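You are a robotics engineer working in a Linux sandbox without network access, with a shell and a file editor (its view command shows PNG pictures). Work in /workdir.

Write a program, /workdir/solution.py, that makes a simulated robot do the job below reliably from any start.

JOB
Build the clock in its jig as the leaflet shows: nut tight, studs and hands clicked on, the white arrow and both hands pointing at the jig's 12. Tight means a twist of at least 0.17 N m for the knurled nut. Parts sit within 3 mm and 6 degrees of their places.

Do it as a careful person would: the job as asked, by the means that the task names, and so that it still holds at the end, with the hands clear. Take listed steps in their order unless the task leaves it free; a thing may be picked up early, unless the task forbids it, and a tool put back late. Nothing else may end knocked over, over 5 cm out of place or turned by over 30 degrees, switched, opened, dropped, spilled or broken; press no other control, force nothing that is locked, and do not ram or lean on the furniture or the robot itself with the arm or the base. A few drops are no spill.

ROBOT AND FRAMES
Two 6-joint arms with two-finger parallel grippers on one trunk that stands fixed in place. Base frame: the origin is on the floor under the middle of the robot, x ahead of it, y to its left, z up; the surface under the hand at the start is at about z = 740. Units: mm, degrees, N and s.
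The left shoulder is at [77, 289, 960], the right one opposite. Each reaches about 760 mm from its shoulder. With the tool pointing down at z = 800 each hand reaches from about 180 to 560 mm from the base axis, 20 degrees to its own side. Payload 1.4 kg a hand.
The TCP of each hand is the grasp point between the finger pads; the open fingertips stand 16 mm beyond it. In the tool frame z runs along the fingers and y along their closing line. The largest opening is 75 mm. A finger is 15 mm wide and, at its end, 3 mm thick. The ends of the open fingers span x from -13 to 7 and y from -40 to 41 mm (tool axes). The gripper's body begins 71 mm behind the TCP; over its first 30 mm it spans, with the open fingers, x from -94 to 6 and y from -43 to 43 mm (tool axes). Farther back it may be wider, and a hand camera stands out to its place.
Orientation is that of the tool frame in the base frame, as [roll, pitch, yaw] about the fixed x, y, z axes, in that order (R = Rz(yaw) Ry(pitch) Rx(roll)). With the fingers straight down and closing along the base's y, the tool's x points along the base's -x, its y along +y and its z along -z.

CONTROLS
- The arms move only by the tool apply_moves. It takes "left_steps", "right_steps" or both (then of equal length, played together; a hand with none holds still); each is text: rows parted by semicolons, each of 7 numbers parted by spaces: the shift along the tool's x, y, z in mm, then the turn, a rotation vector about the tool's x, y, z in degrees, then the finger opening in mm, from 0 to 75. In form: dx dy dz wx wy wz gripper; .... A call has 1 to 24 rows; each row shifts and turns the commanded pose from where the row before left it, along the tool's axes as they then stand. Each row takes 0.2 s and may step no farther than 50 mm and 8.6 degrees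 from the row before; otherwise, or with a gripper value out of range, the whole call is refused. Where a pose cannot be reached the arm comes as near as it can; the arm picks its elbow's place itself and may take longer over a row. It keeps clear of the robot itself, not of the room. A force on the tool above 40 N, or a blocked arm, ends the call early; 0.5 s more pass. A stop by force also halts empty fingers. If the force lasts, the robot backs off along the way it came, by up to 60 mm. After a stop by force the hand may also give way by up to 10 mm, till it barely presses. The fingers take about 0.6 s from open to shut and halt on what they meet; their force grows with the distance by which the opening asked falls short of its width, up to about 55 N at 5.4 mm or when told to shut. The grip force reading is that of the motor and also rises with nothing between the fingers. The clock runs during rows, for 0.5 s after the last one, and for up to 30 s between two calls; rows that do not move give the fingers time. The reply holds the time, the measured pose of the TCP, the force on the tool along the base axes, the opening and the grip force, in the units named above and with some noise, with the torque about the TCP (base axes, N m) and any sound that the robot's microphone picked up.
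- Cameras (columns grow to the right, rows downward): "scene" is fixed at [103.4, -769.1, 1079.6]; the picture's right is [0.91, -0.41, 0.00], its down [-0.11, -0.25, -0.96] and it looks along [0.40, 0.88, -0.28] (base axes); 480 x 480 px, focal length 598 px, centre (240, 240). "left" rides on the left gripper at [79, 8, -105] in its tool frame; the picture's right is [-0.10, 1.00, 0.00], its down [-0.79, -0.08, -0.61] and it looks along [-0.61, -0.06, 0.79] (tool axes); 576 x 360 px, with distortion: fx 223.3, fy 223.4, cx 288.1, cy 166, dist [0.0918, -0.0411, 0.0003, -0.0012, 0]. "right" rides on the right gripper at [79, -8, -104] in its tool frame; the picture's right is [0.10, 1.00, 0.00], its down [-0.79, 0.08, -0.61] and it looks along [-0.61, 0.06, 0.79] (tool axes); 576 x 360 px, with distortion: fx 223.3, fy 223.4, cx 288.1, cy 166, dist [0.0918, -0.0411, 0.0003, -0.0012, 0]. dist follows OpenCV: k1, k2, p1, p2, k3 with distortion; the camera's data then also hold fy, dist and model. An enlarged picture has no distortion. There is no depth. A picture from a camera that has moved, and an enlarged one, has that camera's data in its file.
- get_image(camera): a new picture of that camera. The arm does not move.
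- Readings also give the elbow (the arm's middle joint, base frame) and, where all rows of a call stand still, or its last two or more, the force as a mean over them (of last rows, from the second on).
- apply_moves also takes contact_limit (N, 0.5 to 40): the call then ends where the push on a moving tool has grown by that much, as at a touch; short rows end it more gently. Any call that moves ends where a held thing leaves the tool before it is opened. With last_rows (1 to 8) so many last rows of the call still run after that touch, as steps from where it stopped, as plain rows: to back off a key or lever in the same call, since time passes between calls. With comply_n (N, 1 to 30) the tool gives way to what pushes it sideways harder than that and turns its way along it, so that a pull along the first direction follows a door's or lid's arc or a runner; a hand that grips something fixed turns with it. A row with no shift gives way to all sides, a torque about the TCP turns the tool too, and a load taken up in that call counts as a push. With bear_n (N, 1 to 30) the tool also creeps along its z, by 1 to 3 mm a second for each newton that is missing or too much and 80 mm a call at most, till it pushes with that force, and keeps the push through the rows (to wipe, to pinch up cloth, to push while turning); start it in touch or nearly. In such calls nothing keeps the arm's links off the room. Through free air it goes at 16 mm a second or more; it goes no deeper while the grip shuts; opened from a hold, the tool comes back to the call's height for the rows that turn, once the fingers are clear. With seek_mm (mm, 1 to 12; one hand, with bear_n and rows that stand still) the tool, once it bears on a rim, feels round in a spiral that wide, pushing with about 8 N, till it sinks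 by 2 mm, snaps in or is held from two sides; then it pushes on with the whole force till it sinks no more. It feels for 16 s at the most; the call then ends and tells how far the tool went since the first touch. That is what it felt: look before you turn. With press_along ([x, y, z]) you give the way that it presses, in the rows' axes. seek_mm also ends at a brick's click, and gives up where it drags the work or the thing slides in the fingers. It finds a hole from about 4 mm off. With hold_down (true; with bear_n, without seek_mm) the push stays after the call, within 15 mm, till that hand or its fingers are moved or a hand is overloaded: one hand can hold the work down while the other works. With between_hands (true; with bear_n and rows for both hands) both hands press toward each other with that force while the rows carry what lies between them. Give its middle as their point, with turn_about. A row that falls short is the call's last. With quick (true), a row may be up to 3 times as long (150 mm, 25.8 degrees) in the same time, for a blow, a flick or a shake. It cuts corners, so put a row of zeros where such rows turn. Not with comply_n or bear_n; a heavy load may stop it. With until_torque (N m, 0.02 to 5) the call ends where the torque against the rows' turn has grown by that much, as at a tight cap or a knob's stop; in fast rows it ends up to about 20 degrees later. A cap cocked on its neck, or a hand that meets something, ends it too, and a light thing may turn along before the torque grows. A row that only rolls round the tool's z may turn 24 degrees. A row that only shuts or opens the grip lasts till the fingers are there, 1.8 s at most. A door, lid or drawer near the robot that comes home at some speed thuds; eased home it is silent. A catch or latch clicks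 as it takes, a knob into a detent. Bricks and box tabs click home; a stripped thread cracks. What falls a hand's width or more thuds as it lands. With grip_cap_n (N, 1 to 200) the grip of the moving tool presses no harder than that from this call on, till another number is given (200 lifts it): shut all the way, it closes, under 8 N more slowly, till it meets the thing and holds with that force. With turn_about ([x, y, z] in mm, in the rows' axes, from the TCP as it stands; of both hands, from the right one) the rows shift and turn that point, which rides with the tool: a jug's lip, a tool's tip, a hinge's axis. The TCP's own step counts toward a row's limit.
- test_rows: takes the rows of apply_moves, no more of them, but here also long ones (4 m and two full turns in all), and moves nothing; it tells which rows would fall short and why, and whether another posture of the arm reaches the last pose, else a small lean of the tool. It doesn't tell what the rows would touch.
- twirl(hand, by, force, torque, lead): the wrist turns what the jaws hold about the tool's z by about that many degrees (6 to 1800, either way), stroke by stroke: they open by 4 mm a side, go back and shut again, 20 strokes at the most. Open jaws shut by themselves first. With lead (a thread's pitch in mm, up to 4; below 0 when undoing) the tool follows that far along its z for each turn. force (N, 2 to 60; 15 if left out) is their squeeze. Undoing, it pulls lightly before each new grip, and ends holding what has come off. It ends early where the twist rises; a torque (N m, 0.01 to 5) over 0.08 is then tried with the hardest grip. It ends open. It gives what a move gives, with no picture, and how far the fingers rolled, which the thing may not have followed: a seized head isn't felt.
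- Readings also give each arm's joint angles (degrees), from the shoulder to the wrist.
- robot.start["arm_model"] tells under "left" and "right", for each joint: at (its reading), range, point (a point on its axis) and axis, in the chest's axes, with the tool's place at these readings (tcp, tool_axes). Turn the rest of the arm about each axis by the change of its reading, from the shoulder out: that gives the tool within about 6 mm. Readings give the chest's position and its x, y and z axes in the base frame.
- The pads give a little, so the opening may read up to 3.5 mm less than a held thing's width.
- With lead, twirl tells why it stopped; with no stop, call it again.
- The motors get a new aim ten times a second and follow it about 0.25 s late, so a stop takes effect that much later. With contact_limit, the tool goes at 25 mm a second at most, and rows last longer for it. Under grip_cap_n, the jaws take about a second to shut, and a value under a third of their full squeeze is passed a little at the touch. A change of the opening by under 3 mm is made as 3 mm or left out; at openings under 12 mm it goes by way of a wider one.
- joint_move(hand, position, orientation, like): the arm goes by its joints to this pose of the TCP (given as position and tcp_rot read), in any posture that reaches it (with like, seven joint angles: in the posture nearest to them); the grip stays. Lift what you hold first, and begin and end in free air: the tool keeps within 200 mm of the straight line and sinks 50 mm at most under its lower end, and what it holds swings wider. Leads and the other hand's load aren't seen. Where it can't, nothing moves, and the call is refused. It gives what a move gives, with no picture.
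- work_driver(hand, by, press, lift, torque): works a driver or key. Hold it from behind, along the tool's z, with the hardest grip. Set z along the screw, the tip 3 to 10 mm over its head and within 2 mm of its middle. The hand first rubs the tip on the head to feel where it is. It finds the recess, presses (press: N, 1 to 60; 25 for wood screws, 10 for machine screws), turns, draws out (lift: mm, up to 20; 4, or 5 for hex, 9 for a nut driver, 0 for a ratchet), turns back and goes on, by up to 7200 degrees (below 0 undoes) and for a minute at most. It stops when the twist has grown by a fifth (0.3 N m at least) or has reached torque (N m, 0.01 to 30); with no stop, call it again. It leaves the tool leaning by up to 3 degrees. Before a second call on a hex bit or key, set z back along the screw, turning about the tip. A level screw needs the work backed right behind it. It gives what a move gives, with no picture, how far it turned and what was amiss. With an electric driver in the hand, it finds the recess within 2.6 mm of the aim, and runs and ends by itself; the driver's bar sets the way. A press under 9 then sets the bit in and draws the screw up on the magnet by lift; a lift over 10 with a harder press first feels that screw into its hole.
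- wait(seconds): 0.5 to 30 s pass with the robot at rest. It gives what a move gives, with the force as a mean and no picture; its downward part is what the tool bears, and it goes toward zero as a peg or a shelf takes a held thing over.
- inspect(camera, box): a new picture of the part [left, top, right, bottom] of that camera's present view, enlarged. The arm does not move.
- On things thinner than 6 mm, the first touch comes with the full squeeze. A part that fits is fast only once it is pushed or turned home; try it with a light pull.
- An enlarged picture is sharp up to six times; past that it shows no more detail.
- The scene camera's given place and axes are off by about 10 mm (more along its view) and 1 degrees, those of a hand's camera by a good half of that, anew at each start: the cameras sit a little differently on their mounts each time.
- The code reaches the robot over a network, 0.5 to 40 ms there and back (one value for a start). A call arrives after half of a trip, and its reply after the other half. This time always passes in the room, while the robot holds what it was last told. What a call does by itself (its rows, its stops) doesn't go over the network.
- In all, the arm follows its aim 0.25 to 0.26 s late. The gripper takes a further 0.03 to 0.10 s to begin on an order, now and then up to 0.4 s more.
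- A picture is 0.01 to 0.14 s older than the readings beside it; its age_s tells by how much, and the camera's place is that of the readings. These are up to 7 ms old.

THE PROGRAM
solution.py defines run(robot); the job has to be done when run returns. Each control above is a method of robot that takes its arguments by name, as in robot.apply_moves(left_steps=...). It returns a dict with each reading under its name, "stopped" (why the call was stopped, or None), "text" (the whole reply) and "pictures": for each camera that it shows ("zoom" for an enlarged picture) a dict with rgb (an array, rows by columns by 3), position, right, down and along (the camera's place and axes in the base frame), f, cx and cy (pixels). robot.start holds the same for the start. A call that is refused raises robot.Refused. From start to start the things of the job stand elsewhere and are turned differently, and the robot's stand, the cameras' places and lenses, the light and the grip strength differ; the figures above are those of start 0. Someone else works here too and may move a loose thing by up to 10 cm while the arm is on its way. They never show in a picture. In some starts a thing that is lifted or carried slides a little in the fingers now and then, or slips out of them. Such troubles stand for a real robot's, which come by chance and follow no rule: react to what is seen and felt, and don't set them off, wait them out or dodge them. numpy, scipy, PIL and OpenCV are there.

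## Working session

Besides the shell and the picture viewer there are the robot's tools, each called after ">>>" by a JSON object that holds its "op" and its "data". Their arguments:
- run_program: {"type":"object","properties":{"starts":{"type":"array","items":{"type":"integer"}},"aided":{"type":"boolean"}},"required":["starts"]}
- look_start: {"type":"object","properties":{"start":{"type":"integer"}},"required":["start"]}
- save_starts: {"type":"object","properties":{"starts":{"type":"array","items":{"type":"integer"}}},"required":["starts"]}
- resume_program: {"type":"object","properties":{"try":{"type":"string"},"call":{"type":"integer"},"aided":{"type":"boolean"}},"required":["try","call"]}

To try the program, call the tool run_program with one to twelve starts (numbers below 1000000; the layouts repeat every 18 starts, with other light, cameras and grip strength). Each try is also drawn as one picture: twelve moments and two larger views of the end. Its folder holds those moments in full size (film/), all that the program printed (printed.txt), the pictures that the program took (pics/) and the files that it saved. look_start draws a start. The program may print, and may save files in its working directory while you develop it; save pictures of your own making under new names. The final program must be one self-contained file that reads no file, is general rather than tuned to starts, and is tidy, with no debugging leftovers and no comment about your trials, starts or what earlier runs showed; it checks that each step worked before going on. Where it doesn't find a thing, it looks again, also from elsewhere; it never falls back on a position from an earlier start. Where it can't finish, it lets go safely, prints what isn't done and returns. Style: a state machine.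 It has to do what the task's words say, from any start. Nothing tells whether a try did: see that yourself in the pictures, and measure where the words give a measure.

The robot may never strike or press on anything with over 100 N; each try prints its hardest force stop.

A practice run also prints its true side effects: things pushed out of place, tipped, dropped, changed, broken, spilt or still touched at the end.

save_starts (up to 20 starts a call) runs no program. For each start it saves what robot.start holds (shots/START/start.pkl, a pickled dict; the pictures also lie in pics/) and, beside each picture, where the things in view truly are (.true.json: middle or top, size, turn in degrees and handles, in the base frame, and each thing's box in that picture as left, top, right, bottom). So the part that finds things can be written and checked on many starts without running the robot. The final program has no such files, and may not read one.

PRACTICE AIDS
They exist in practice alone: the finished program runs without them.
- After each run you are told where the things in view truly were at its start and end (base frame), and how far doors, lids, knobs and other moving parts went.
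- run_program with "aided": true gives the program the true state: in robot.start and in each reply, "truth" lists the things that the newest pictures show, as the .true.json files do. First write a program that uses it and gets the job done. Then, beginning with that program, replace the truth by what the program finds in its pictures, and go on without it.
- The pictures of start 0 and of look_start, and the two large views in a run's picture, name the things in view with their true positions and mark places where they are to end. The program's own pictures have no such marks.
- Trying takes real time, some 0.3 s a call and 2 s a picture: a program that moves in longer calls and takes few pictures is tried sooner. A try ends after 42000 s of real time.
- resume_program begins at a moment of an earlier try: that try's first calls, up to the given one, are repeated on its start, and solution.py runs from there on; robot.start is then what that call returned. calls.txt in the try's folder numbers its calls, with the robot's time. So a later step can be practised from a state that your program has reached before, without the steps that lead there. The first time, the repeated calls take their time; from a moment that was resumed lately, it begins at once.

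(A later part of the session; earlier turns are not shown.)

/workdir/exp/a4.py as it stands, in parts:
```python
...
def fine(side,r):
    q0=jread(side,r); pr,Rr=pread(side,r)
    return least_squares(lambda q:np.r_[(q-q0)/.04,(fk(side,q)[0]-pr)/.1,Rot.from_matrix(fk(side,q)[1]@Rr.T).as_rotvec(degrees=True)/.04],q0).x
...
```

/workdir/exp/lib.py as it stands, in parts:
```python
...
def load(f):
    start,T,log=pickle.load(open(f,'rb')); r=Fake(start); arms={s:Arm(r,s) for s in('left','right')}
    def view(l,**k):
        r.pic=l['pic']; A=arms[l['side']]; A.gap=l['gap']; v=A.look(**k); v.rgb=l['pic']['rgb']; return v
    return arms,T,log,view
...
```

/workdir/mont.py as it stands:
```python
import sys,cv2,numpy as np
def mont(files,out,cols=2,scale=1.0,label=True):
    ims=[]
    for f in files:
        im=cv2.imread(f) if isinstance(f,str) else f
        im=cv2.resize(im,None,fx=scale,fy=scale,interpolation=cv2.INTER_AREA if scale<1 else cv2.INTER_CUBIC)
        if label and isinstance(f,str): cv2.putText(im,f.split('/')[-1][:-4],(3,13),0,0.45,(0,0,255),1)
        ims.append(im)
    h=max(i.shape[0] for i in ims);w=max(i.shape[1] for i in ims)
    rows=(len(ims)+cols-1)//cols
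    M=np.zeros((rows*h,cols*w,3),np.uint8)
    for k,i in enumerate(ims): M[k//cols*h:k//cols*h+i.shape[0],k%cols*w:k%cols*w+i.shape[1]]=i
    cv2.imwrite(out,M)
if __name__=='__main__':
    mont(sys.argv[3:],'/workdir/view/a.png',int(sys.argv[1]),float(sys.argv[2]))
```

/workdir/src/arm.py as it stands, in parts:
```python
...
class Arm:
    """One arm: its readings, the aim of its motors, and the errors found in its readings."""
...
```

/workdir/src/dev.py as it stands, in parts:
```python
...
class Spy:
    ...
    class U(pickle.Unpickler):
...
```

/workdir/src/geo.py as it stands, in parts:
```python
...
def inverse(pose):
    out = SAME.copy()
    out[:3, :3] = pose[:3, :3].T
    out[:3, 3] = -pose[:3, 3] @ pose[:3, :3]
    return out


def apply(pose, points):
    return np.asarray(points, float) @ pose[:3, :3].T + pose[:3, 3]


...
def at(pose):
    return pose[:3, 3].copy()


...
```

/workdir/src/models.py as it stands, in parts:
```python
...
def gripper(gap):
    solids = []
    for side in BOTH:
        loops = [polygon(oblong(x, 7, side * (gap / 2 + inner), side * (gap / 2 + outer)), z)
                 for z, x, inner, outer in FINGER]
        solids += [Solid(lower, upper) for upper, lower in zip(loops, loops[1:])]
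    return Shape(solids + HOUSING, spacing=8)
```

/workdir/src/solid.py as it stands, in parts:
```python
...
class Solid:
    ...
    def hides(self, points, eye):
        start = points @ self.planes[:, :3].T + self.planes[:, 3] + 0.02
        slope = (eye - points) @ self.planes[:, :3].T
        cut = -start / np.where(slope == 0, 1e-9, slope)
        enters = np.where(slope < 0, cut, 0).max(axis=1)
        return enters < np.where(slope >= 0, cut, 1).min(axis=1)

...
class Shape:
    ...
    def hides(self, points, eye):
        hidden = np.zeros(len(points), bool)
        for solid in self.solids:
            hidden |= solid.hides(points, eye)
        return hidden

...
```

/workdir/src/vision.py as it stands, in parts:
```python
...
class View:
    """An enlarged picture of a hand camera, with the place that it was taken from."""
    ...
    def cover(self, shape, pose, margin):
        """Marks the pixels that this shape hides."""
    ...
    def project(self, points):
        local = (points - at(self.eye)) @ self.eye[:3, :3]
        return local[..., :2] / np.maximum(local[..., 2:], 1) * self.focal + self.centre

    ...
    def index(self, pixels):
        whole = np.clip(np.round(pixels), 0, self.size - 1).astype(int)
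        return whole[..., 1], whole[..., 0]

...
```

>>> {"op": "run_program", "data": {"starts": [0,1,2,3,4,5,6,7,8,9,10,11], "aided": true}}

```text
start 0: the program ran to its end; ended at 172 s after 194 calls; force stops 0; side effects: none; picture: runs/039_start0/film.png
truly, at the start (base frame, mm): clock jig middle [518.0, 140.0, 764.0], turned -90.0 degrees; clock movement middle [444.0, -337.0, 772.0], turned 74.0 degrees; rubber gasket middle [413.0, -263.0, 759.0], turned -90.0 degrees; poured clock face middle [497.0, 480.0, 782.0], turned -72.0 degrees; brass washer middle [348.0, -262.0, 758.0], turned -90.0 degrees; knurled nut middle [593.0, -168.0, 754.0], turned 44.0 degrees; quarter stud middle [289.0, -68.0, 748.0], turned 93.0 degrees; hour stud middle [377.0, -119.0, 759.0], turned -90.0 degrees; hour stud middle [420.0, -163.0, 759.0], turned -90.0 degrees; quarter stud middle [273.0, -215.0, 748.0], turned -90.0 degrees; hour stud middle [405.0, 12.0, 746.0], turned -23.0 degrees; hour stud middle [281.0, -110.0, 746.0], turned -115.0 degrees; quarter stud middle [376.0, -163.0, 759.0], turned -90.0 degrees; hour stud middle [457.0, -185.0, 755.0], turned -107.0 degrees; hour stud middle [398.0, -35.0, 748.0], turned 133.0 degrees; quarter stud middle [453.0, -126.0, 757.0], turned -123.0 degrees
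truly, at the end (base frame, mm): clock jig middle [518.0, 140.0, 764.0], turned -90.0 degrees; clock movement middle [444.0, -337.0, 772.0], turned 74.0 degrees; rubber gasket middle [413.0, -263.0, 759.0], turned -90.0 degrees; poured clock face middle [497.0, 480.0, 782.0], turned -72.0 degrees; brass washer middle [348.0, -262.0, 758.0], turned -90.0 degrees; knurled nut middle [593.0, -168.0, 754.0], turned 44.0 degrees; quarter stud middle [289.0, -68.0, 748.0], turned 93.0 degrees; hour stud middle [377.0, -119.0, 759.0], turned -90.0 degrees; hour stud middle [420.0, -163.0, 759.0], turned -90.0 degrees; quarter stud middle [273.0, -215.0, 748.0], turned -90.0 degrees; hour stud middle [405.0, 12.0, 746.0], turned -23.0 degrees; hour stud middle [281.0, -110.0, 746.0], turned -115.0 degrees; quarter stud middle [376.0, -163.0, 759.0], turned -90.0 degrees; hour stud middle [457.0, -185.0, 755.0], turned -107.0 degrees; hour stud middle [398.0, -35.0, 748.0], turned 133.0 degrees; quarter stud middle [453.0, -126.0, 757.0], turned -123.0 degrees

start 1: the program ran to its end; ended at 160 s after 185 calls; force stops 0; side effects: none; picture: runs/039_start1/film.png
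truly, at the start (base frame, mm): clock jig middle [468.0, 240.0, 764.0], turned -90.0 degrees; clock movement middle [483.0, -4.0, 777.0], turned 82.0 degrees; rubber gasket middle [339.0, -152.0, 759.0], turned -93.0 degrees; poured clock face middle [382.0, 568.0, 782.0], turned -63.0 degrees; brass washer middle [274.0, -149.0, 758.0], turned -93.0 degrees; knurled nut middle [494.0, -60.0, 754.0], turned -93.0 degrees; quarter stud middle [225.0, 30.0, 748.0], turned -152.0 degrees; hour stud middle [308.0, -7.0, 759.0], turned -93.0 degrees; hour stud middle [377.0, -73.0, 755.0], turned -114.0 degrees; quarter stud middle [260.0, -92.0, 759.0], turned -93.0 degrees; hour stud middle [406.0, 101.0, 746.0], turned 48.0 degrees; hour stud middle [264.0, -5.0, 759.0], turned -93.0 degrees; quarter stud middle [306.0, -51.0, 759.0], turned -93.0 degrees; hour stud middle [348.0, -97.0, 759.0], turned -93.0 degrees; hour stud middle [265.0, 215.0, 746.0], turned -177.0 degrees; quarter stud middle [386.0, -25.0, 757.0], turned -42.0 degrees
truly, at the end (base frame, mm): clock jig middle [468.0, 240.0, 764.0], turned -90.0 degrees; clock movement middle [483.0, -4.0, 777.0], turned 82.0 degrees; rubber gasket middle [339.0, -152.0, 759.0], turned -93.0 degrees; poured clock face middle [382.0, 568.0, 782.0], turned -63.0 degrees; brass washer middle [274.0, -149.0, 758.0], turned -93.0 degrees; knurled nut middle [494.0, -60.0, 754.0], turned -93.0 degrees; quarter stud middle [225.0, 30.0, 748.0], turned -152.0 degrees; hour stud middle [308.0, -7.0, 759.0], turned -93.0 degrees; hour stud middle [377.0, -73.0, 755.0], turned -114.0 degrees; quarter stud middle [260.0, -92.0, 759.0], turned -93.0 degrees; hour stud middle [406.0, 101.0, 746.0], turned 48.0 degrees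; hour stud middle [264.0, -5.0, 759.0], turned -93.0 degrees; quarter stud middle [306.0, -51.0, 759.0], turned -93.0 degrees; hour stud middle [348.0, -97.0, 759.0], turned -93.0 degrees; hour stud middle [265.0, 215.0, 746.0], turned -177.0 degrees; quarter stud middle [386.0, -25.0, 757.0], turned -42.0 degrees

start 2: the program ran to its end; ended at 157 s after 187 calls; force stops 0; side effects: none; picture: runs/039_start2/film.png
truly, at the start (base frame, mm): clock jig middle [618.0, 190.0, 764.0], turned -90.0 degrees; clock movement middle [643.0, -68.0, 777.0], turned 95.0 degrees; rubber gasket middle [501.0, -222.0, 759.0], turned -89.0 degrees; poured clock face middle [565.0, 448.0, 782.0], turned -63.0 degrees; brass washer middle [436.0, -224.0, 758.0], turned -89.0 degrees; knurled nut middle [618.0, -127.0, 754.0], turned -92.0 degrees; quarter stud middle [384.0, 54.0, 748.0], turned 173.0 degrees; hour stud middle [460.0, -79.0, 759.0], turned -89.0 degrees; hour stud middle [541.0, -120.0, 755.0], turned -26.0 degrees; quarter stud middle [376.0, -180.0, 748.0], turned 94.0 degrees; hour stud middle [577.0, 53.0, 746.0], turned 90.0 degrees; hour stud middle [378.0, -85.0, 746.0], turned 168.0 degrees; quarter stud middle [461.0, -123.0, 759.0], turned -89.0 degrees; hour stud middle [506.0, -166.0, 759.0], turned -89.0 degrees; hour stud middle [532.0, 40.0, 746.0], turned 98.0 degrees; quarter stud middle [504.0, -78.0, 759.0], turned -89.0 degrees
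truly, at the end (base frame, mm): clock jig middle [618.0, 190.0, 764.0], turned -90.0 degrees; clock movement middle [643.0, -68.0, 777.0], turned 95.0 degrees; rubber gasket middle [501.0, -222.0, 759.0], turned -89.0 degrees; poured clock face middle [565.0, 448.0, 782.0], turned -63.0 degrees; brass washer middle [436.0, -224.0, 758.0], turned -89.0 degrees; knurled nut middle [618.0, -127.0, 754.0], turned -92.0 degrees; quarter stud middle [384.0, 54.0, 748.0], turned 173.0 degrees; hour stud middle [460.0, -79.0, 759.0], turned -89.0 degrees; hour stud middle [541.0, -120.0, 755.0], turned -26.0 degrees; quarter stud middle [376.0, -180.0, 748.0], turned 94.0 degrees; hour stud middle [577.0, 53.0, 746.0], turned 90.0 degrees; hour stud middle [378.0, -85.0, 746.0], turned 168.0 degrees; quarter stud middle [461.0, -123.0, 759.0], turned -89.0 degrees; hour stud middle [506.0, -166.0, 759.0], turned -89.0 degrees; hour stud middle [532.0, 40.0, 746.0], turned 98.0 degrees; quarter stud middle [504.0, -78.0, 759.0], turned -89.0 degrees

start 3: the program ran to its end; ended at 158 s after 185 calls; force stops 0; side effects: none; picture: runs/039_start3/film.png
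truly, at the start (base frame, mm): clock jig middle [502.0, 119.0, 764.0], turned 83.0 degrees; clock movement middle [532.0, -76.0, 775.0], turned -104.0 degrees; rubber gasket middle [403.0, -310.0, 759.0], turned -90.0 degrees; poured clock face middle [452.0, 440.0, 782.0], turned -78.0 degrees; brass washer middle [338.0, -310.0, 758.0], turned -90.0 degrees; knurled nut middle [558.0, -238.0, 754.0], turned 44.0 degrees; quarter stud middle [267.0, -135.0, 748.0], turned 123.0 degrees; hour stud middle [365.0, -166.0, 759.0], turned -90.0 degrees; hour stud middle [462.0, -220.0, 755.0], turned 136.0 degrees; quarter stud middle [263.0, -262.0, 748.0], turned 178.0 degrees; hour stud middle [399.0, -19.0, 746.0], turned -95.0 degrees; hour stud middle [321.0, -166.0, 759.0], turned -90.0 degrees; quarter stud middle [365.0, -210.0, 759.0], turned -90.0 degrees; hour stud middle [438.0, -264.0, 755.0], turned 23.0 degrees; hour stud middle [330.0, 42.0, 746.0], turned -173.0 degrees; quarter stud middle [435.0, -161.0, 757.0], turned -175.0 degrees
truly, at the end (base frame, mm): clock jig middle [502.0, 119.0, 764.0], turned 83.0 degrees; clock movement middle [532.0, -76.0, 775.0], turned -104.0 degrees; rubber gasket middle [403.0, -310.0, 759.0], turned -90.0 degrees; poured clock face middle [452.0, 440.0, 782.0], turned -78.0 degrees; brass washer middle [338.0, -310.0, 758.0], turned -90.0 degrees; knurled nut middle [558.0, -238.0, 754.0], turned 44.0 degrees; quarter stud middle [267.0, -135.0, 748.0], turned 123.0 degrees; hour stud middle [365.0, -166.0, 759.0], turned -90.0 degrees; hour stud middle [462.0, -220.0, 755.0], turned 136.0 degrees; quarter stud middle [263.0, -262.0, 748.0], turned 178.0 degrees; hour stud middle [399.0, -19.0, 746.0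], turned -95.0 degrees; hour stud middle [321.0, -166.0, 759.0], turned -90.0 degrees; quarter stud middle [365.0, -210.0, 759.0], turned -90.0 degrees; hour stud middle [438.0, -264.0, 755.0], turned 23.0 degrees; hour stud middle [330.0, 42.0, 746.0], turned -173.0 degrees; quarter stud middle [435.0, -161.0, 757.0], turned -175.0 degrees

start 4: the program ran to its end; ended at 159 s after 183 calls; force stops 0; side effects: none; picture: runs/039_start4/film.png
truly, at the start (base frame, mm): clock jig middle [416.0, 202.0, 764.0], turned 103.0 degrees; clock movement middle [423.0, -307.0, 768.0], turned 62.0 degrees; rubber gasket middle [353.0, -210.0, 759.0], turned -90.0 degrees; poured clock face middle [410.0, 512.0, 782.0], turned -64.0 degrees; brass washer middle [288.0, -210.0, 758.0], turned -90.0 degrees; knurled nut middle [471.0, -123.0, 754.0], turned 25.0 degrees; quarter stud middle [260.0, 39.0, 748.0], turned 84.0 degrees; hour stud middle [315.0, -66.0, 759.0], turned -90.0 degrees; hour stud middle [401.0, -136.0, 755.0], turned 83.0 degrees; quarter stud middle [271.0, -154.0, 759.0], turned -90.0 degrees; hour stud middle [360.0, 41.0, 746.0], turned -86.0 degrees; hour stud middle [224.0, -24.0, 746.0], turned 43.0 degrees; quarter stud middle [315.0, -110.0, 759.0], turned -90.0 degrees; hour stud middle [359.0, -154.0, 759.0], turned -90.0 degrees; hour stud middle [314.0, 10.0, 755.0], turned 50.0 degrees; quarter stud middle [390.0, -82.0, 757.0], turned 50.0 degrees
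truly, at the end (base frame, mm): clock jig middle [416.0, 202.0, 764.0], turned 103.0 degrees; clock movement middle [423.0, -307.0, 768.0], turned 62.0 degrees; rubber gasket middle [353.0, -210.0, 759.0], turned -90.0 degrees; poured clock face middle [410.0, 512.0, 782.0], turned -64.0 degrees; brass washer middle [288.0, -210.0, 758.0], turned -90.0 degrees; knurled nut middle [471.0, -123.0, 754.0], turned 25.0 degrees; quarter stud middle [260.0, 39.0, 748.0], turned 84.0 degrees; hour stud middle [315.0, -66.0, 759.0], turned -90.0 degrees; hour stud middle [401.0, -136.0, 755.0], turned 83.0 degrees; quarter stud middle [271.0, -154.0, 759.0], turned -90.0 degrees; hour stud middle [360.0, 41.0, 746.0], turned -86.0 degrees; hour stud middle [224.0, -24.0, 746.0], turned 43.0 degrees; quarter stud middle [315.0, -110.0, 759.0], turned -90.0 degrees; hour stud middle [359.0, -154.0, 759.0], turned -90.0 degrees; hour stud middle [314.0, 10.0, 755.0], turned 50.0 degrees; quarter stud middle [390.0, -82.0, 757.0], turned 50.0 degrees

start 5: the program ran to its end; ended at 153 s after 184 calls; force stops 0; side effects: none; picture: runs/039_start5/film.png
truly, at the start (base frame, mm): clock jig middle [618.0, 190.0, 764.0], turned -90.0 degrees; clock movement middle [541.0, -349.0, 768.0], turned 165.0 degrees; rubber gasket middle [503.0, -210.0, 759.0], turned -90.0 degrees; poured clock face middle [544.0, 514.0, 782.0], turned -55.0 degrees; brass washer middle [438.0, -210.0, 758.0], turned -90.0 degrees; knurled nut middle [621.0, -121.0, 754.0], turned -31.0 degrees; quarter stud middle [370.0, -28.0, 748.0], turned -65.0 degrees; hour stud middle [465.0, -66.0, 759.0], turned -90.0 degrees; hour stud middle [544.0, -122.0, 755.0],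 turned -175.0 degrees; quarter stud middle [378.0, -169.0, 748.0], turned 176.0 degrees; hour stud middle [446.0, 108.0, 746.0], turned -171.0 degrees; hour stud middle [362.0, -67.0, 746.0], turned -92.0 degrees; quarter stud middle [465.0, -110.0, 759.0], turned -90.0 degrees; hour stud middle [509.0, -154.0, 759.0], turned -90.0 degrees; hour stud middle [482.0, 52.0, 746.0], turned -68.0 degrees; quarter stud middle [509.0, -66.0, 759.0], turned -90.0 degrees
truly, at the end (base frame, mm): clock jig middle [618.0, 190.0, 764.0], turned -90.0 degrees; clock movement middle [541.0, -349.0, 768.0], turned 165.0 degrees; rubber gasket middle [503.0, -210.0, 759.0], turned -90.0 degrees; poured clock face middle [544.0, 514.0, 782.0], turned -55.0 degrees; brass washer middle [438.0, -210.0, 758.0], turned -90.0 degrees; knurled nut middle [621.0, -121.0, 754.0], turned -31.0 degrees; quarter stud middle [370.0, -28.0, 748.0], turned -65.0 degrees; hour stud middle [465.0, -66.0, 759.0], turned -90.0 degrees; hour stud middle [544.0, -122.0, 755.0], turned -175.0 degrees; quarter stud middle [378.0, -169.0, 748.0], turned 176.0 degrees; hour stud middle [446.0, 108.0, 746.0], turned -171.0 degrees; hour stud middle [362.0, -67.0, 746.0], turned -92.0 degrees; quarter stud middle [465.0, -110.0, 759.0], turned -90.0 degrees; hour stud middle [509.0, -154.0, 759.0], turned -90.0 degrees; hour stud middle [482.0, 52.0, 746.0], turned -68.0 degrees; quarter stud middle [509.0, -66.0, 759.0], turned -90.0 degrees

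start 6: the program ran to its end; ended at 165 s after 184 calls; force stops 0; side effects: none; picture: runs/039_start6/film.png
truly, at the start (base frame, mm): clock jig middle [544.0, 144.0, 764.0], turned -92.0 degrees; clock movement middle [594.0, -334.0, 768.0], turned 103.0 degrees; rubber gasket middle [415.0, -212.0, 759.0], turned -89.0 degrees; poured clock face middle [437.0, 551.0, 782.0], turned -55.0 degrees; brass washer middle [350.0, -213.0, 758.0], turned -89.0 degrees; knurled nut middle [515.0, -126.0, 754.0], turned 57.0 degrees; quarter stud middle [294.0, 81.0, 748.0], turned 30.0 degrees; hour stud middle [375.0, -69.0, 759.0], turned -89.0 degrees; hour stud middle [420.0, -112.0, 759.0], turned -89.0 degrees; quarter stud middle [333.0, -157.0, 759.0], turned -89.0 degrees; hour stud middle [276.0, -53.0, 746.0], turned 41.0 degrees; quarter stud middle [376.0, -113.0, 759.0], turned -89.0 degrees; hour stud middle [421.0, -156.0, 759.0], turned -89.0 degrees; hour stud middle [375.0, -25.0, 759.0], turned -89.0 degrees; quarter stud middle [419.0, -68.0, 759.0], turned -89.0 degrees; hour stud middle [269.0, -126.0, 746.0], turned 2.0 degrees
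truly, at the end (base frame, mm): clock jig middle [544.0, 144.0, 764.0], turned -92.0 degrees; clock movement middle [594.0, -334.0, 768.0], turned 103.0 degrees; rubber gasket middle [415.0, -212.0, 759.0], turned -89.0 degrees; poured clock face middle [437.0, 551.0, 782.0], turned -55.0 degrees; brass washer middle [350.0, -213.0, 758.0], turned -89.0 degrees; knurled nut middle [515.0, -126.0, 754.0], turned 57.0 degrees; quarter stud middle [294.0, 81.0, 748.0], turned 30.0 degrees; hour stud middle [375.0, -69.0, 759.0], turned -89.0 degrees; hour stud middle [420.0, -112.0, 759.0], turned -89.0 degrees; quarter stud middle [333.0, -157.0, 759.0], turned -89.0 degrees; hour stud middle [468.0, -35.0, 755.0], turned 56.0 degrees; hour stud middle [276.0, -53.0, 746.0], turned 41.0 degrees; quarter stud middle [376.0, -113.0, 759.0], turned -89.0 degrees; hour stud middle [421.0, -156.0, 759.0], turned -89.0 degrees; hour stud middle [375.0, -25.0, 759.0], turned -89.0 degrees; quarter stud middle [419.0, -68.0, 759.0], turned -89.0 degrees

start 7: the program ran to its end; ended at 165 s after 193 calls; force stops 0; side effects: none; picture: runs/039_start7/film.png
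truly, at the start (base frame, mm): clock jig middle [568.0, 190.0, 764.0], turned -90.0 degrees; clock movement middle [621.0, -38.0, 777.0], turned 65.0 degrees; rubber gasket middle [453.0, -210.0, 759.0], turned -90.0 degrees; poured clock face middle [545.0, 525.0, 782.0], turned -59.0 degrees; brass washer middle [388.0, -210.0, 758.0], turned -90.0 degrees; knurled nut middle [603.0, -110.0, 754.0], turned -90.0 degrees; quarter stud middle [350.0, 29.0, 748.0], turned -1.0 degrees; hour stud middle [415.0, -66.0, 759.0], turned -90.0 degrees; hour stud middle [459.0, -110.0, 759.0], turned -90.0 degrees; quarter stud middle [371.0, -154.0, 759.0], turned -90.0 degrees; hour stud middle [482.0, 61.0, 746.0], turned -86.0 degrees; hour stud middle [324.0, -65.0, 746.0], turned -111.0 degrees; quarter stud middle [415.0, -110.0, 759.0], turned -90.0 degrees; hour stud middle [459.0, -154.0, 759.0], turned -90.0 degrees; hour stud middle [365.0, 69.0, 746.0], turned 138.0 degrees; quarter stud middle [459.0, -66.0, 759.0], turned -90.0 degrees
truly, at the end (base frame, mm): clock jig middle [568.0, 190.0, 764.0], turned -90.0 degrees; clock movement middle [621.0, -38.0, 777.0], turned 65.0 degrees; rubber gasket middle [453.0, -210.0, 759.0], turned -90.0 degrees; poured clock face middle [545.0, 525.0, 782.0], turned -59.0 degrees; brass washer middle [388.0, -210.0, 758.0], turned -90.0 degrees; knurled nut middle [603.0, -110.0, 754.0], turned -90.0 degrees; quarter stud middle [350.0, 29.0, 748.0], turned -1.0 degrees; hour stud middle [415.0, -66.0, 759.0], turned -90.0 degrees; hour stud middle [459.0, -110.0, 759.0], turned -90.0 degrees; quarter stud middle [371.0, -154.0, 759.0], turned -90.0 degrees; hour stud middle [482.0, 61.0, 746.0], turned -86.0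 degrees; hour stud middle [324.0, -65.0, 746.0], turned -111.0 degrees; quarter stud middle [415.0, -110.0, 759.0], turned -90.0 degrees; hour stud middle [459.0, -154.0, 759.0], turned -90.0 degrees; hour stud middle [365.0, 69.0, 746.0], turned 138.0 degrees; quarter stud middle [459.0, -66.0, 759.0], turned -90.0 degrees

start 8: the program ran to its end; ended at 151 s after 182 calls; force stops 0; side effects: none; picture: runs/039_start8/film.png
truly, at the start (base frame, mm): clock jig middle [432.0, 262.0, 764.0], turned -8.0 degrees; clock movement middle [488.0, 43.0, 777.0], turned -161.0 degrees; rubber gasket middle [360.0, -147.0, 759.0], turned -91.0 degrees; poured clock face middle [429.0, 561.0, 782.0], turned -71.0 degrees; brass washer middle [295.0, -145.0, 758.0], turned -91.0 degrees; knurled nut middle [512.0, -50.0, 754.0], turned -91.0 degrees; quarter stud middle [255.0, 89.0, 748.0], turned -144.0 degrees; hour stud middle [325.0, -2.0, 759.0], turned -91.0 degrees; hour stud middle [368.0, -47.0, 759.0], turned -91.0 degrees; quarter stud middle [222.0, -91.0, 748.0], turned 146.0 degrees; hour stud middle [429.0, 94.0, 748.0], turned 95.0 degrees; hour stud middle [209.0, 41.0, 746.0], turned 78.0 degrees; quarter stud middle [324.0, -46.0, 759.0], turned -91.0 degrees; hour stud middle [383.0, -119.0, 755.0], turned -178.0 degrees; hour stud middle [325.0, 42.0, 759.0], turned -91.0 degrees; quarter stud middle [412.0, -31.0, 757.0], turned -42.0 degrees
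truly, at the end (base frame, mm): clock jig middle [432.0, 262.0, 764.0], turned -8.0 degrees; clock movement middle [488.0, 43.0, 777.0], turned -161.0 degrees; rubber gasket middle [360.0, -147.0, 759.0], turned -91.0 degrees; poured clock face middle [429.0, 561.0, 782.0], turned -71.0 degrees; brass washer middle [295.0, -145.0, 758.0], turned -91.0 degrees; knurled nut middle [512.0, -50.0, 754.0], turned -91.0 degrees; quarter stud middle [255.0, 89.0, 748.0], turned -144.0 degrees; hour stud middle [325.0, -2.0, 759.0], turned -91.0 degrees; hour stud middle [368.0, -47.0, 759.0], turned -91.0 degrees; quarter stud middle [222.0, -91.0, 748.0], turned 146.0 degrees; hour stud middle [429.0, 94.0, 748.0], turned 95.0 degrees; hour stud middle [209.0, 41.0, 746.0], turned 78.0 degrees; quarter stud middle [324.0, -46.0, 759.0], turned -91.0 degrees; hour stud middle [383.0, -119.0, 755.0], turned -178.0 degrees; hour stud middle [325.0, 42.0, 759.0], turned -91.0 degrees; quarter stud middle [412.0, -31.0, 757.0], turned -42.0 degrees

start 9: the program ran to its end; ended at 152 s after 182 calls; force stops 0; side effects: none; picture: runs/039_start9/film.png
truly, at the start (base frame, mm): clock jig middle [525.0, 245.0, 764.0], turned -54.0 degrees; clock movement middle [662.0, -6.0, 774.0], turned 99.0 degrees; rubber gasket middle [453.0, -160.0, 759.0], turned -90.0 degrees; poured clock face middle [515.0, 573.0, 782.0], turned -66.0 degrees; brass washer middle [388.0, -160.0, 758.0], turned -90.0 degrees; knurled nut middle [573.0, -56.0, 754.0], turned -42.0 degrees; quarter stud middle [322.0, 50.0, 748.0], turned 104.0 degrees; hour stud middle [415.0, -16.0, 759.0], turned -90.0 degrees; hour stud middle [504.0, -66.0, 755.0], turned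 178.0 degrees; quarter stud middle [311.0, -87.0, 748.0], turned -147.0 degrees; hour stud middle [509.0, 75.0, 746.0], turned -61.0 degrees; hour stud middle [334.0, -1.0, 746.0], turned -148.0 degrees; quarter stud middle [415.0, -60.0, 759.0], turned -90.0 degrees; hour stud middle [459.0, -104.0, 759.0], turned -90.0 degrees; hour stud middle [430.0, 73.0, 746.0], turned -58.0 degrees; quarter stud middle [508.0, -24.0, 757.0], turned -134.0 degrees
truly, at the end (base frame, mm): clock jig middle [525.0, 245.0, 764.0], turned -54.0 degrees; clock movement middle [662.0, -6.0, 774.0], turned 99.0 degrees; rubber gasket middle [453.0, -160.0, 759.0], turned -90.0 degrees; poured clock face middle [515.0, 573.0, 782.0], turned -66.0 degrees; brass washer middle [388.0, -160.0, 758.0], turned -90.0 degrees; knurled nut middle [573.0, -56.0, 754.0], turned -42.0 degrees; quarter stud middle [322.0, 50.0, 748.0], turned 104.0 degrees; hour stud middle [415.0, -16.0, 759.0], turned -90.0 degrees; hour stud middle [504.0, -66.0, 755.0], turned 178.0 degrees; quarter stud middle [311.0, -87.0, 748.0], turned -147.0 degrees; hour stud middle [509.0, 75.0, 746.0], turned -61.0 degrees; hour stud middle [334.0, -1.0, 746.0], turned -148.0 degrees; quarter stud middle [415.0, -60.0, 759.0], turned -90.0 degrees; hour stud middle [459.0, -104.0, 759.0], turned -90.0 degrees; hour stud middle [430.0, 73.0, 746.0], turned -58.0 degrees; quarter stud middle [508.0, -24.0, 757.0], turned -134.0 degrees

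start 10: the program ran to its end; ended at 153 s after 184 calls; force stops 0; side effects: none; picture: runs/039_start10/film.png
truly, at the start (base frame, mm): clock jig middle [573.0, 199.0, 764.0], turned 8.0 degrees; clock movement middle [656.0, -8.0, 775.0], turned 23.0 degrees; rubber gasket middle [453.0, -210.0, 759.0], turned -90.0 degrees; poured clock face middle [515.0, 531.0, 782.0], turned -61.0 degrees; brass washer middle [388.0, -210.0, 758.0], turned -90.0 degrees; knurled nut middle [603.0, -110.0, 754.0], turned -90.0 degrees; quarter stud middle [355.0, 72.0, 748.0], turned 134.0 degrees; hour stud middle [415.0, -66.0, 759.0], turned -90.0 degrees; hour stud middle [495.0, -121.0, 755.0], turned -103.0 degrees; quarter stud middle [371.0, -154.0, 759.0], turned -90.0 degrees; hour stud middle [412.0, 67.0, 746.0], turned -7.0 degrees; hour stud middle [318.0, -64.0, 746.0], turned -126.0 degrees; quarter stud middle [415.0, -110.0, 759.0], turned -90.0 degrees; hour stud middle [459.0, -154.0, 759.0], turned -90.0 degrees; hour stud middle [419.0, 7.0, 755.0], turned 90.0 degrees; quarter stud middle [486.0, -78.0, 757.0], turned -110.0 degrees
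truly, at the end (base frame, mm): clock jig middle [573.0, 199.0, 764.0], turned 8.0 degrees; clock movement middle [656.0, -8.0, 775.0], turned 23.0 degrees; rubber gasket middle [453.0, -210.0, 759.0], turned -90.0 degrees; poured clock face middle [515.0, 531.0, 782.0], turned -61.0 degrees; brass washer middle [388.0, -210.0, 758.0], turned -90.0 degrees; knurled nut middle [603.0, -110.0, 754.0], turned -90.0 degrees; quarter stud middle [355.0, 72.0, 748.0], turned 134.0 degrees; hour stud middle [415.0, -66.0, 759.0], turned -90.0 degrees; hour stud middle [495.0, -121.0, 755.0], turned -103.0 degrees; quarter stud middle [371.0, -154.0, 759.0], turned -90.0 degrees; hour stud middle [412.0, 67.0, 746.0], turned -7.0 degrees; hour stud middle [318.0, -64.0, 746.0], turned -126.0 degrees; quarter stud middle [415.0, -110.0, 759.0], turned -90.0 degrees; hour stud middle [459.0, -154.0, 759.0], turned -90.0 degrees; hour stud middle [419.0, 7.0, 755.0], turned 90.0 degrees; quarter stud middle [486.0, -78.0, 757.0], turned -110.0 degrees

start 11: the program ran to its end; ended at 162 s after 188 calls; force stops 0; side effects: none; picture: runs/039_start11/film.png
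truly, at the start (base frame, mm): clock jig middle [418.0, 140.0, 764.0], turned -90.0 degrees; clock movement middle [440.0, -55.0, 777.0], turned -9.0 degrees; rubber gasket middle [313.0, -276.0, 759.0], turned -89.0 degrees; poured clock face middle [369.0, 503.0, 782.0], turned -93.0 degrees; brass washer middle [248.0, -278.0, 758.0], turned -89.0 degrees; knurled nut middle [415.0, -147.0, 754.0], turned -13.0 degrees; quarter stud middle [200.0, -62.0, 757.0], turned -65.0 degrees; hour stud middle [272.0, -133.0, 759.0], turned -89.0 degrees; hour stud middle [317.0, -176.0, 759.0], turned -89.0 degrees; quarter stud middle [193.0, -254.0, 748.0], turned 29.0 degrees; hour stud middle [290.0, -27.0, 746.0], turned 146.0 degrees; hour stud middle [192.0, 46.0, 746.0], turned 169.0 degrees; quarter stud middle [273.0, -177.0, 759.0], turned -89.0 degrees; hour stud middle [318.0, -220.0, 759.0], turned -89.0 degrees; hour stud middle [274.0, 19.0, 746.0], turned -139.0 degrees; quarter stud middle [316.0, -132.0, 759.0], turned -89.0 degrees
truly, at the end (base frame, mm): clock jig middle [418.0, 140.0, 764.0], turned -90.0 degrees; clock movement middle [440.0, -55.0, 777.0], turned -9.0 degrees; rubber gasket middle [313.0, -276.0, 759.0], turned -89.0 degrees; poured clock face middle [369.0, 503.0, 782.0], turned -93.0 degrees; brass washer middle [248.0, -278.0, 758.0], turned -89.0 degrees; knurled nut middle [415.0, -147.0, 754.0], turned -13.0 degrees; quarter stud middle [200.0, -62.0, 757.0], turned -65.0 degrees; hour stud middle [272.0, -133.0, 759.0], turned -89.0 degrees; hour stud middle [317.0, -176.0, 759.0], turned -89.0 degrees; quarter stud middle [193.0, -254.0, 748.0], turned 29.0 degrees; hour stud middle [290.0, -27.0, 746.0], turned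 146.0 degrees; hour stud middle [192.0, 46.0, 746.0], turned 169.0 degrees; quarter stud middle [273.0, -177.0, 759.0], turned -89.0 degrees; hour stud middle [318.0, -220.0, 759.0], turned -89.0 degrees; hour stud middle [274.0, 19.0, 746.0], turned -139.0 degrees; quarter stud middle [316.0, -132.0, 759.0], turned -89.0 degrees
```

```bash
cd /workdir
cat > exp/lib2.py <<'E'
exec(open('/workdir/exp/lib.py').read())
class Pan:
    """all pictures of one vantage merged; look() emulates Arm.look"""
    def __init__(s,ds):
        s.d=ds[0]; s.F=ds[2]['focal']; k=s.F/ds[0]['focal']; s.c=(ds[0]['centre']+.5)*k-.5; size=(round(576*k),round(360*k))
        s.im=np.zeros((size[1],size[0],3),np.uint8); s.fine=np.zeros(size[::-1],np.uint8)
        for i,d in enumerate(ds):
            k=s.F/d['focal']; M=np.c_[k*np.eye(2),s.c-k*d['centre']]; im=cv2.imdecode(d['rgb'],1)
            o=np.floor(M[:,2]).astype(int).clip(0); M[:,2]-=o; sub=s.im[o[1]:o[1]+int(362*k),o[0]:o[0]+int(578*k)]; sz=sub.shape[1::-1]
            m=cv2.warpAffine(np.pad(np.ones(np.array(im.shape[:2])-4,np.uint8),2),M,sz,flags=0)>0
            sub[m]=cv2.warpAffine(im,M,sz,flags=cv2.INTER_CUBIC)[m]
            if i>1: s.fine[o[1]:o[1]+sz[1],o[0]:o[0]+sz[0]][m]=1
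        s.joints=s.d['joints']; s.side=s.d['side']; s.gap=75
    def camera(s): return s.d['eye']
    def pose(s): return s.d['tool']
    def sharp(s,p):
        l=apply(inverse(s.camera()),p); u=(l[:2]/l[2]*s.F+s.c).astype(int)
        return 50<u[0]<s.im.shape[1]-50 and 50<u[1]<s.im.shape[0]-50 and s.fine[u[1]-45:u[1]+45,u[0]-45:u[0]+45].mean()>.99 and not gripper(75).hides(apply(inverse(s.pose()),[p]),apply(inverse(s.pose()),at(s.camera())))[0]
    def look(s,p,width,masked=True):
        l=apply(inverse(s.camera()),p); f=float(np.clip(360*l[2]/width,223,s.F)); k=s.F/f; w,h=round(576*k),round(360*k); w=min(w,s.im.shape[1]); h=min(h,s.im.shape[0])
        o=np.clip(l[:2]/l[2]*s.F+s.c-[w/2,h/2],0,np.array(s.im.shape[1::-1])-[w,h]).astype(int)
        rgb=cv2.resize(s.im[o[1]:o[1]+h,o[0]:o[0]+w],(576,360),interpolation=cv2.INTER_AREA); c=(s.c+.5-o)/k
        v=View(s,dict(rgb=rgb,f=f,cx=c[0],cy=c[1])); v.rgb=rgb; v.cover(gripper(75),v.tool,2+f/300); return v
def data(s):
    places,T,out=pickle.load(open(f'/workdir/runs/039_start{s}/data.pkl','rb')); g=lambda n:np.array([t for t in T if n in t['name']][0]['centre'][:2])
    A=np.array([g('jig'),g('face'),g('washer'),g('gasket')])@[1,1j]; B=np.array([apply(places['jig'],[10,0,0]),at(places['face']),apply(places['tray'],[-27,-122,0]),apply(places['tray'],[38,-122,0])])[:,:2]@[1,1j]
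    r=((B-B.mean())*np.conj(A-A.mean())).sum(); r/=abs(r); U=[]
    for t in T:
        z=(np.array(t['centre'][:2])@[1,1j]-A.mean())*r+B.mean(); t['p']=np.array([z.real,z.imag,t['centre'][2]])
        if not any(np.linalg.norm(u['p']-t['p'])<4 for u in U): U.append(t)
    return places,U,out,np.abs((A-A.mean())*r+B.mean()-B)
E
cat > exp/d3.py <<'E'
exec(open('/workdir/exp/lib2.py').read())
rows=[]
for s in range(12):
    places,T,out,res=data(s); ims={}
    for p,ds in out:
        P=Pan(ds)
        for i,t in enumerate(T):
            if any(n in t['name'] for n in('stud','nut','washer','gasket')) and 'hand' not in t['name'] and i not in ims and P.sharp(t['p']):
                v=P.look(t['p'],50); u=v.project(t['p']); ims[i]=cv2.resize(cv2.getRectSubPix(v.rgb,(130,130),tuple(u))[:,:,::-1],(92,92),interpolation=cv2.INTER_AREA)
    o=sorted(ims,key=lambda i:T[i]['name']); rows.append(np.hstack([ims[i] for i in o]+[np.zeros((92,92,3),np.uint8)]*(15-len(o))))
    print(s,len(T),res.round(1),sorted((t['name'][0],t['tilt'],int(t['p'][2])) for t in T if 'stud' in t['name'] and t['p'][2]!=759),[t['tilt'] for t in T if 'move' in t['name']])
cv2.imwrite('view/a.png',np.vstack(rows))
E
python3 exp/d3.py | tr -d "'"; grep -h "see" runs/039_start*/log.txt | awk '{split($6,a,"/"); if (a[1]<0.6) print}' | cut -c1-100 | head -20
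```

```text
0 16 [1.3 0.9 0.8 0.5] [(h, 92, 746), (h, 92, 746), (h, 92, 755), (h, 180, 748), (q, 0, 757), (q, 92, 748), (q, 92, 748)] [10]
1 16 [1.4 1.1 0.5 0.4] [(h, 92, 746), (h, 92, 746), (h, 92, 755), (q, 0, 748), (q, 0, 757)] [0]
2 16 [1.6 1.2 0.3 0.6] [(h, 92, 746), (h, 92, 746), (h, 92, 746), (h, 92, 755), (q, 0, 748), (q, 92, 748)] [0]
3 16 [0.7 0.6 0.2 0.1] [(h, 92, 746), (h, 92, 746), (h, 92, 755), (h, 92, 755), (q, 0, 748), (q, 0, 748), (q, 0, 757)] [12]
4 16 [1.  0.6 0.2 0.2] [(h, 92, 746), (h, 92, 746), (h, 92, 755), (h, 92, 755), (q, 0, 748), (q, 0, 757)] [0]
5 16 [2.  2.  0.8 0.9] [(h, 92, 746), (h, 92, 746), (h, 92, 746), (h, 92, 755), (q, 0, 748), (q, 180, 748)] [0]
6 17 [1.5 0.8 0.4 0.4] [(h, 92, 746), (h, 92, 746), (h, 92, 755), (q, 0, 748)] [0]
7 16 [1.9 1.5 0.7 0.7] [(h, 92, 746), (h, 92, 746), (h, 92, 746), (q, 92, 748)] [0]
8 16 [1.5 0.9 0.4 0.5] [(h, 92, 746), (h, 92, 755), (h, 180, 748), (q, 0, 748), (q, 0, 748), (q, 0, 757)] [0]
9 16 [1.7 1.  0.5 0.3] [(h, 92, 746), (h, 92, 746), (h, 92, 746), (h, 92, 755), (q, 0, 748), (q, 0, 757), (q, 180, 748)] [9]
10 16 [3.3 2.4 0.9 1.2] [(h, 92, 746), (h, 92, 746), (h, 92, 755), (h, 92, 755), (q, 0, 748), (q, 0, 757)] [11]
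11 16 [0.9 0.6 0.2 0.5] [(h, 92, 746), (h, 92, 746), (h, 92, 746), (q, 0, 748), (q, 0, 757)] [0]
  21    26    see discover LEAFLET 0.57/0.66 [683.4 184.6 740. ] yaw 5.0 lean 0.2
  22    26    see discover LEAFLET 0.57/0.67 [682.7 185.2 740.4] yaw 4.8 lean 0.4
  21    26    see discover LEAFLET 0.56/0.60 [763.4 229.8 742.8] yaw -9.6 lean 0.2
  21    27    see discover LEAFLET 0.52/0.71 [597.1 146.1 739.7] yaw -1.4 lean 0.2
  22    27    see discover LEAFLET 0.51/0.71 [597.6 144.2 739.2] yaw -1.5 lean 0.3
  25    30    see discover LEAFLET 0.57/0.67 [597.2 149.3 741.1] yaw -0.6 lean 0.2
  26    30    see discover LEAFLET 0.58/0.67 [596.7 149.  741.5] yaw -0.5 lean 0.4
  80   116    see sight TRAY 0.46/0.77 [ 265.4 -151.   739.3] yaw 1.9 lean 0.3
  11    13    see discover JIG 0.49/0.93 [582.6 202.  717. ] yaw 1.3 lean 2.7
  22    28    see discover LEAFLET 0.57/0.63 [699.6 188.6 742.2] yaw 1.7 lean 0.2
  19    21    see discover LEAFLET 0.59/0.77 [668.  267.9 742.7] yaw 4.8 lean 0.1
  75   108    see sight TRAY 0.58/0.79 [325.1 -19.7 740.5] yaw -1.0 lean 0.2
```

View /workdir/view/a.png

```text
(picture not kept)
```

```bash
cd /workdir && python3 - <<'E'
exec(open('/workdir/exp/lib2.py').read())
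for s in (0,2):
    places,T,out,res=data(s); ds=out[2][1]
    print([(round(d['focal']),d['centre'].round(),cv2.imdecode(d['rgb'],1).shape[:2]) for d in ds[:4]+ds[6:7]])
    P=Pan(ds); print(at(P.camera()),out[2][0])
places,T,out,res=data(0)
mont([cv2.resize(Pan(ds).im[:,:,::-1],(480,300),interpolation=cv2.INTER_AREA) for p,ds in out],'view/a.png',3)
E
```

```text
[(213, array([282., 160.]), (358, 576)), (513, array([299., 284.]), (358, 576)), (1313, array([1094.,  934.]), (358, 576)), (1325, array([564., 951.]), (358, 576)), (1295, array([1089.,  607.]), (358, 576))]
[ 240.5  -137.   1071.18] [ 327.05 -111.07  740.  ]
[(213, array([282., 160.]), (358, 576)), (470, array([307., 303.]), (358, 576)), (1313, array([1094.,  934.]), (358, 576)), (1325, array([564., 951.]), (358, 576)), (1295, array([1089.,  607.]), (358, 576))]
[ 326.71 -100.75 1042.32] [421.21 -77.75 740.  ]
```

View /workdir/view/a.png

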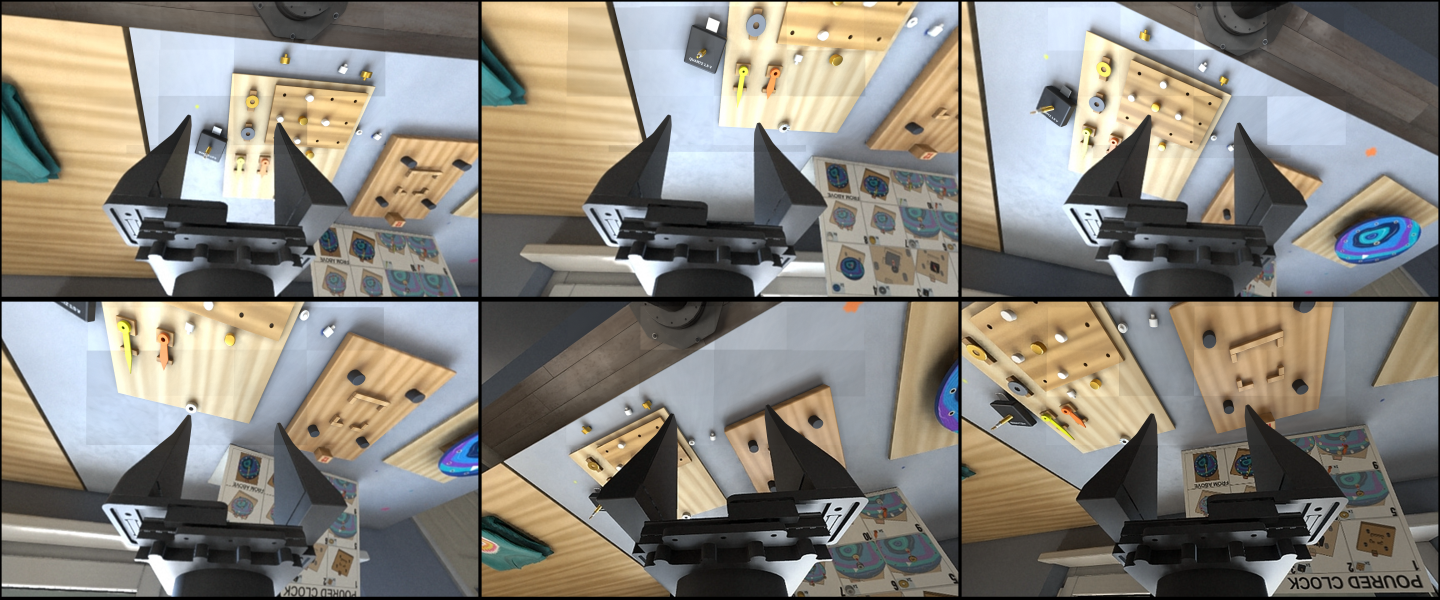

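```bash
cd /workdir && python3 - <<'E'
s=open('exp/lib2.py').read()
a=s.index(" and not gripper(75).hides"); b=s.index("\n",a)
s=s[:a]+" and s.clear[u[1]*358//s.im.shape[0],u[0]*576//s.im.shape[1]]>0"+s[b:]
s=s.replace("s.gap=75","s.gap=75; s.clear=cv2.erode(cv2.imdecode(s.d['clear'],0),np.ones((13,13)))")
s=s.replace("sub[m]=cv2.warpAffine(im,M,sz,flags=cv2.INTER_CUBIC)[m]","new=cv2.warpAffine(im,M,sz,flags=cv2.INTER_CUBIC)[m]; sub[m]=np.clip(new*(sub[m].mean()/new.mean() if i else 1),0,255)")
open('exp/lib2.py','w').write(s)
E
python3 exp/d3.py >/dev/null
```

```text
(no output)
```

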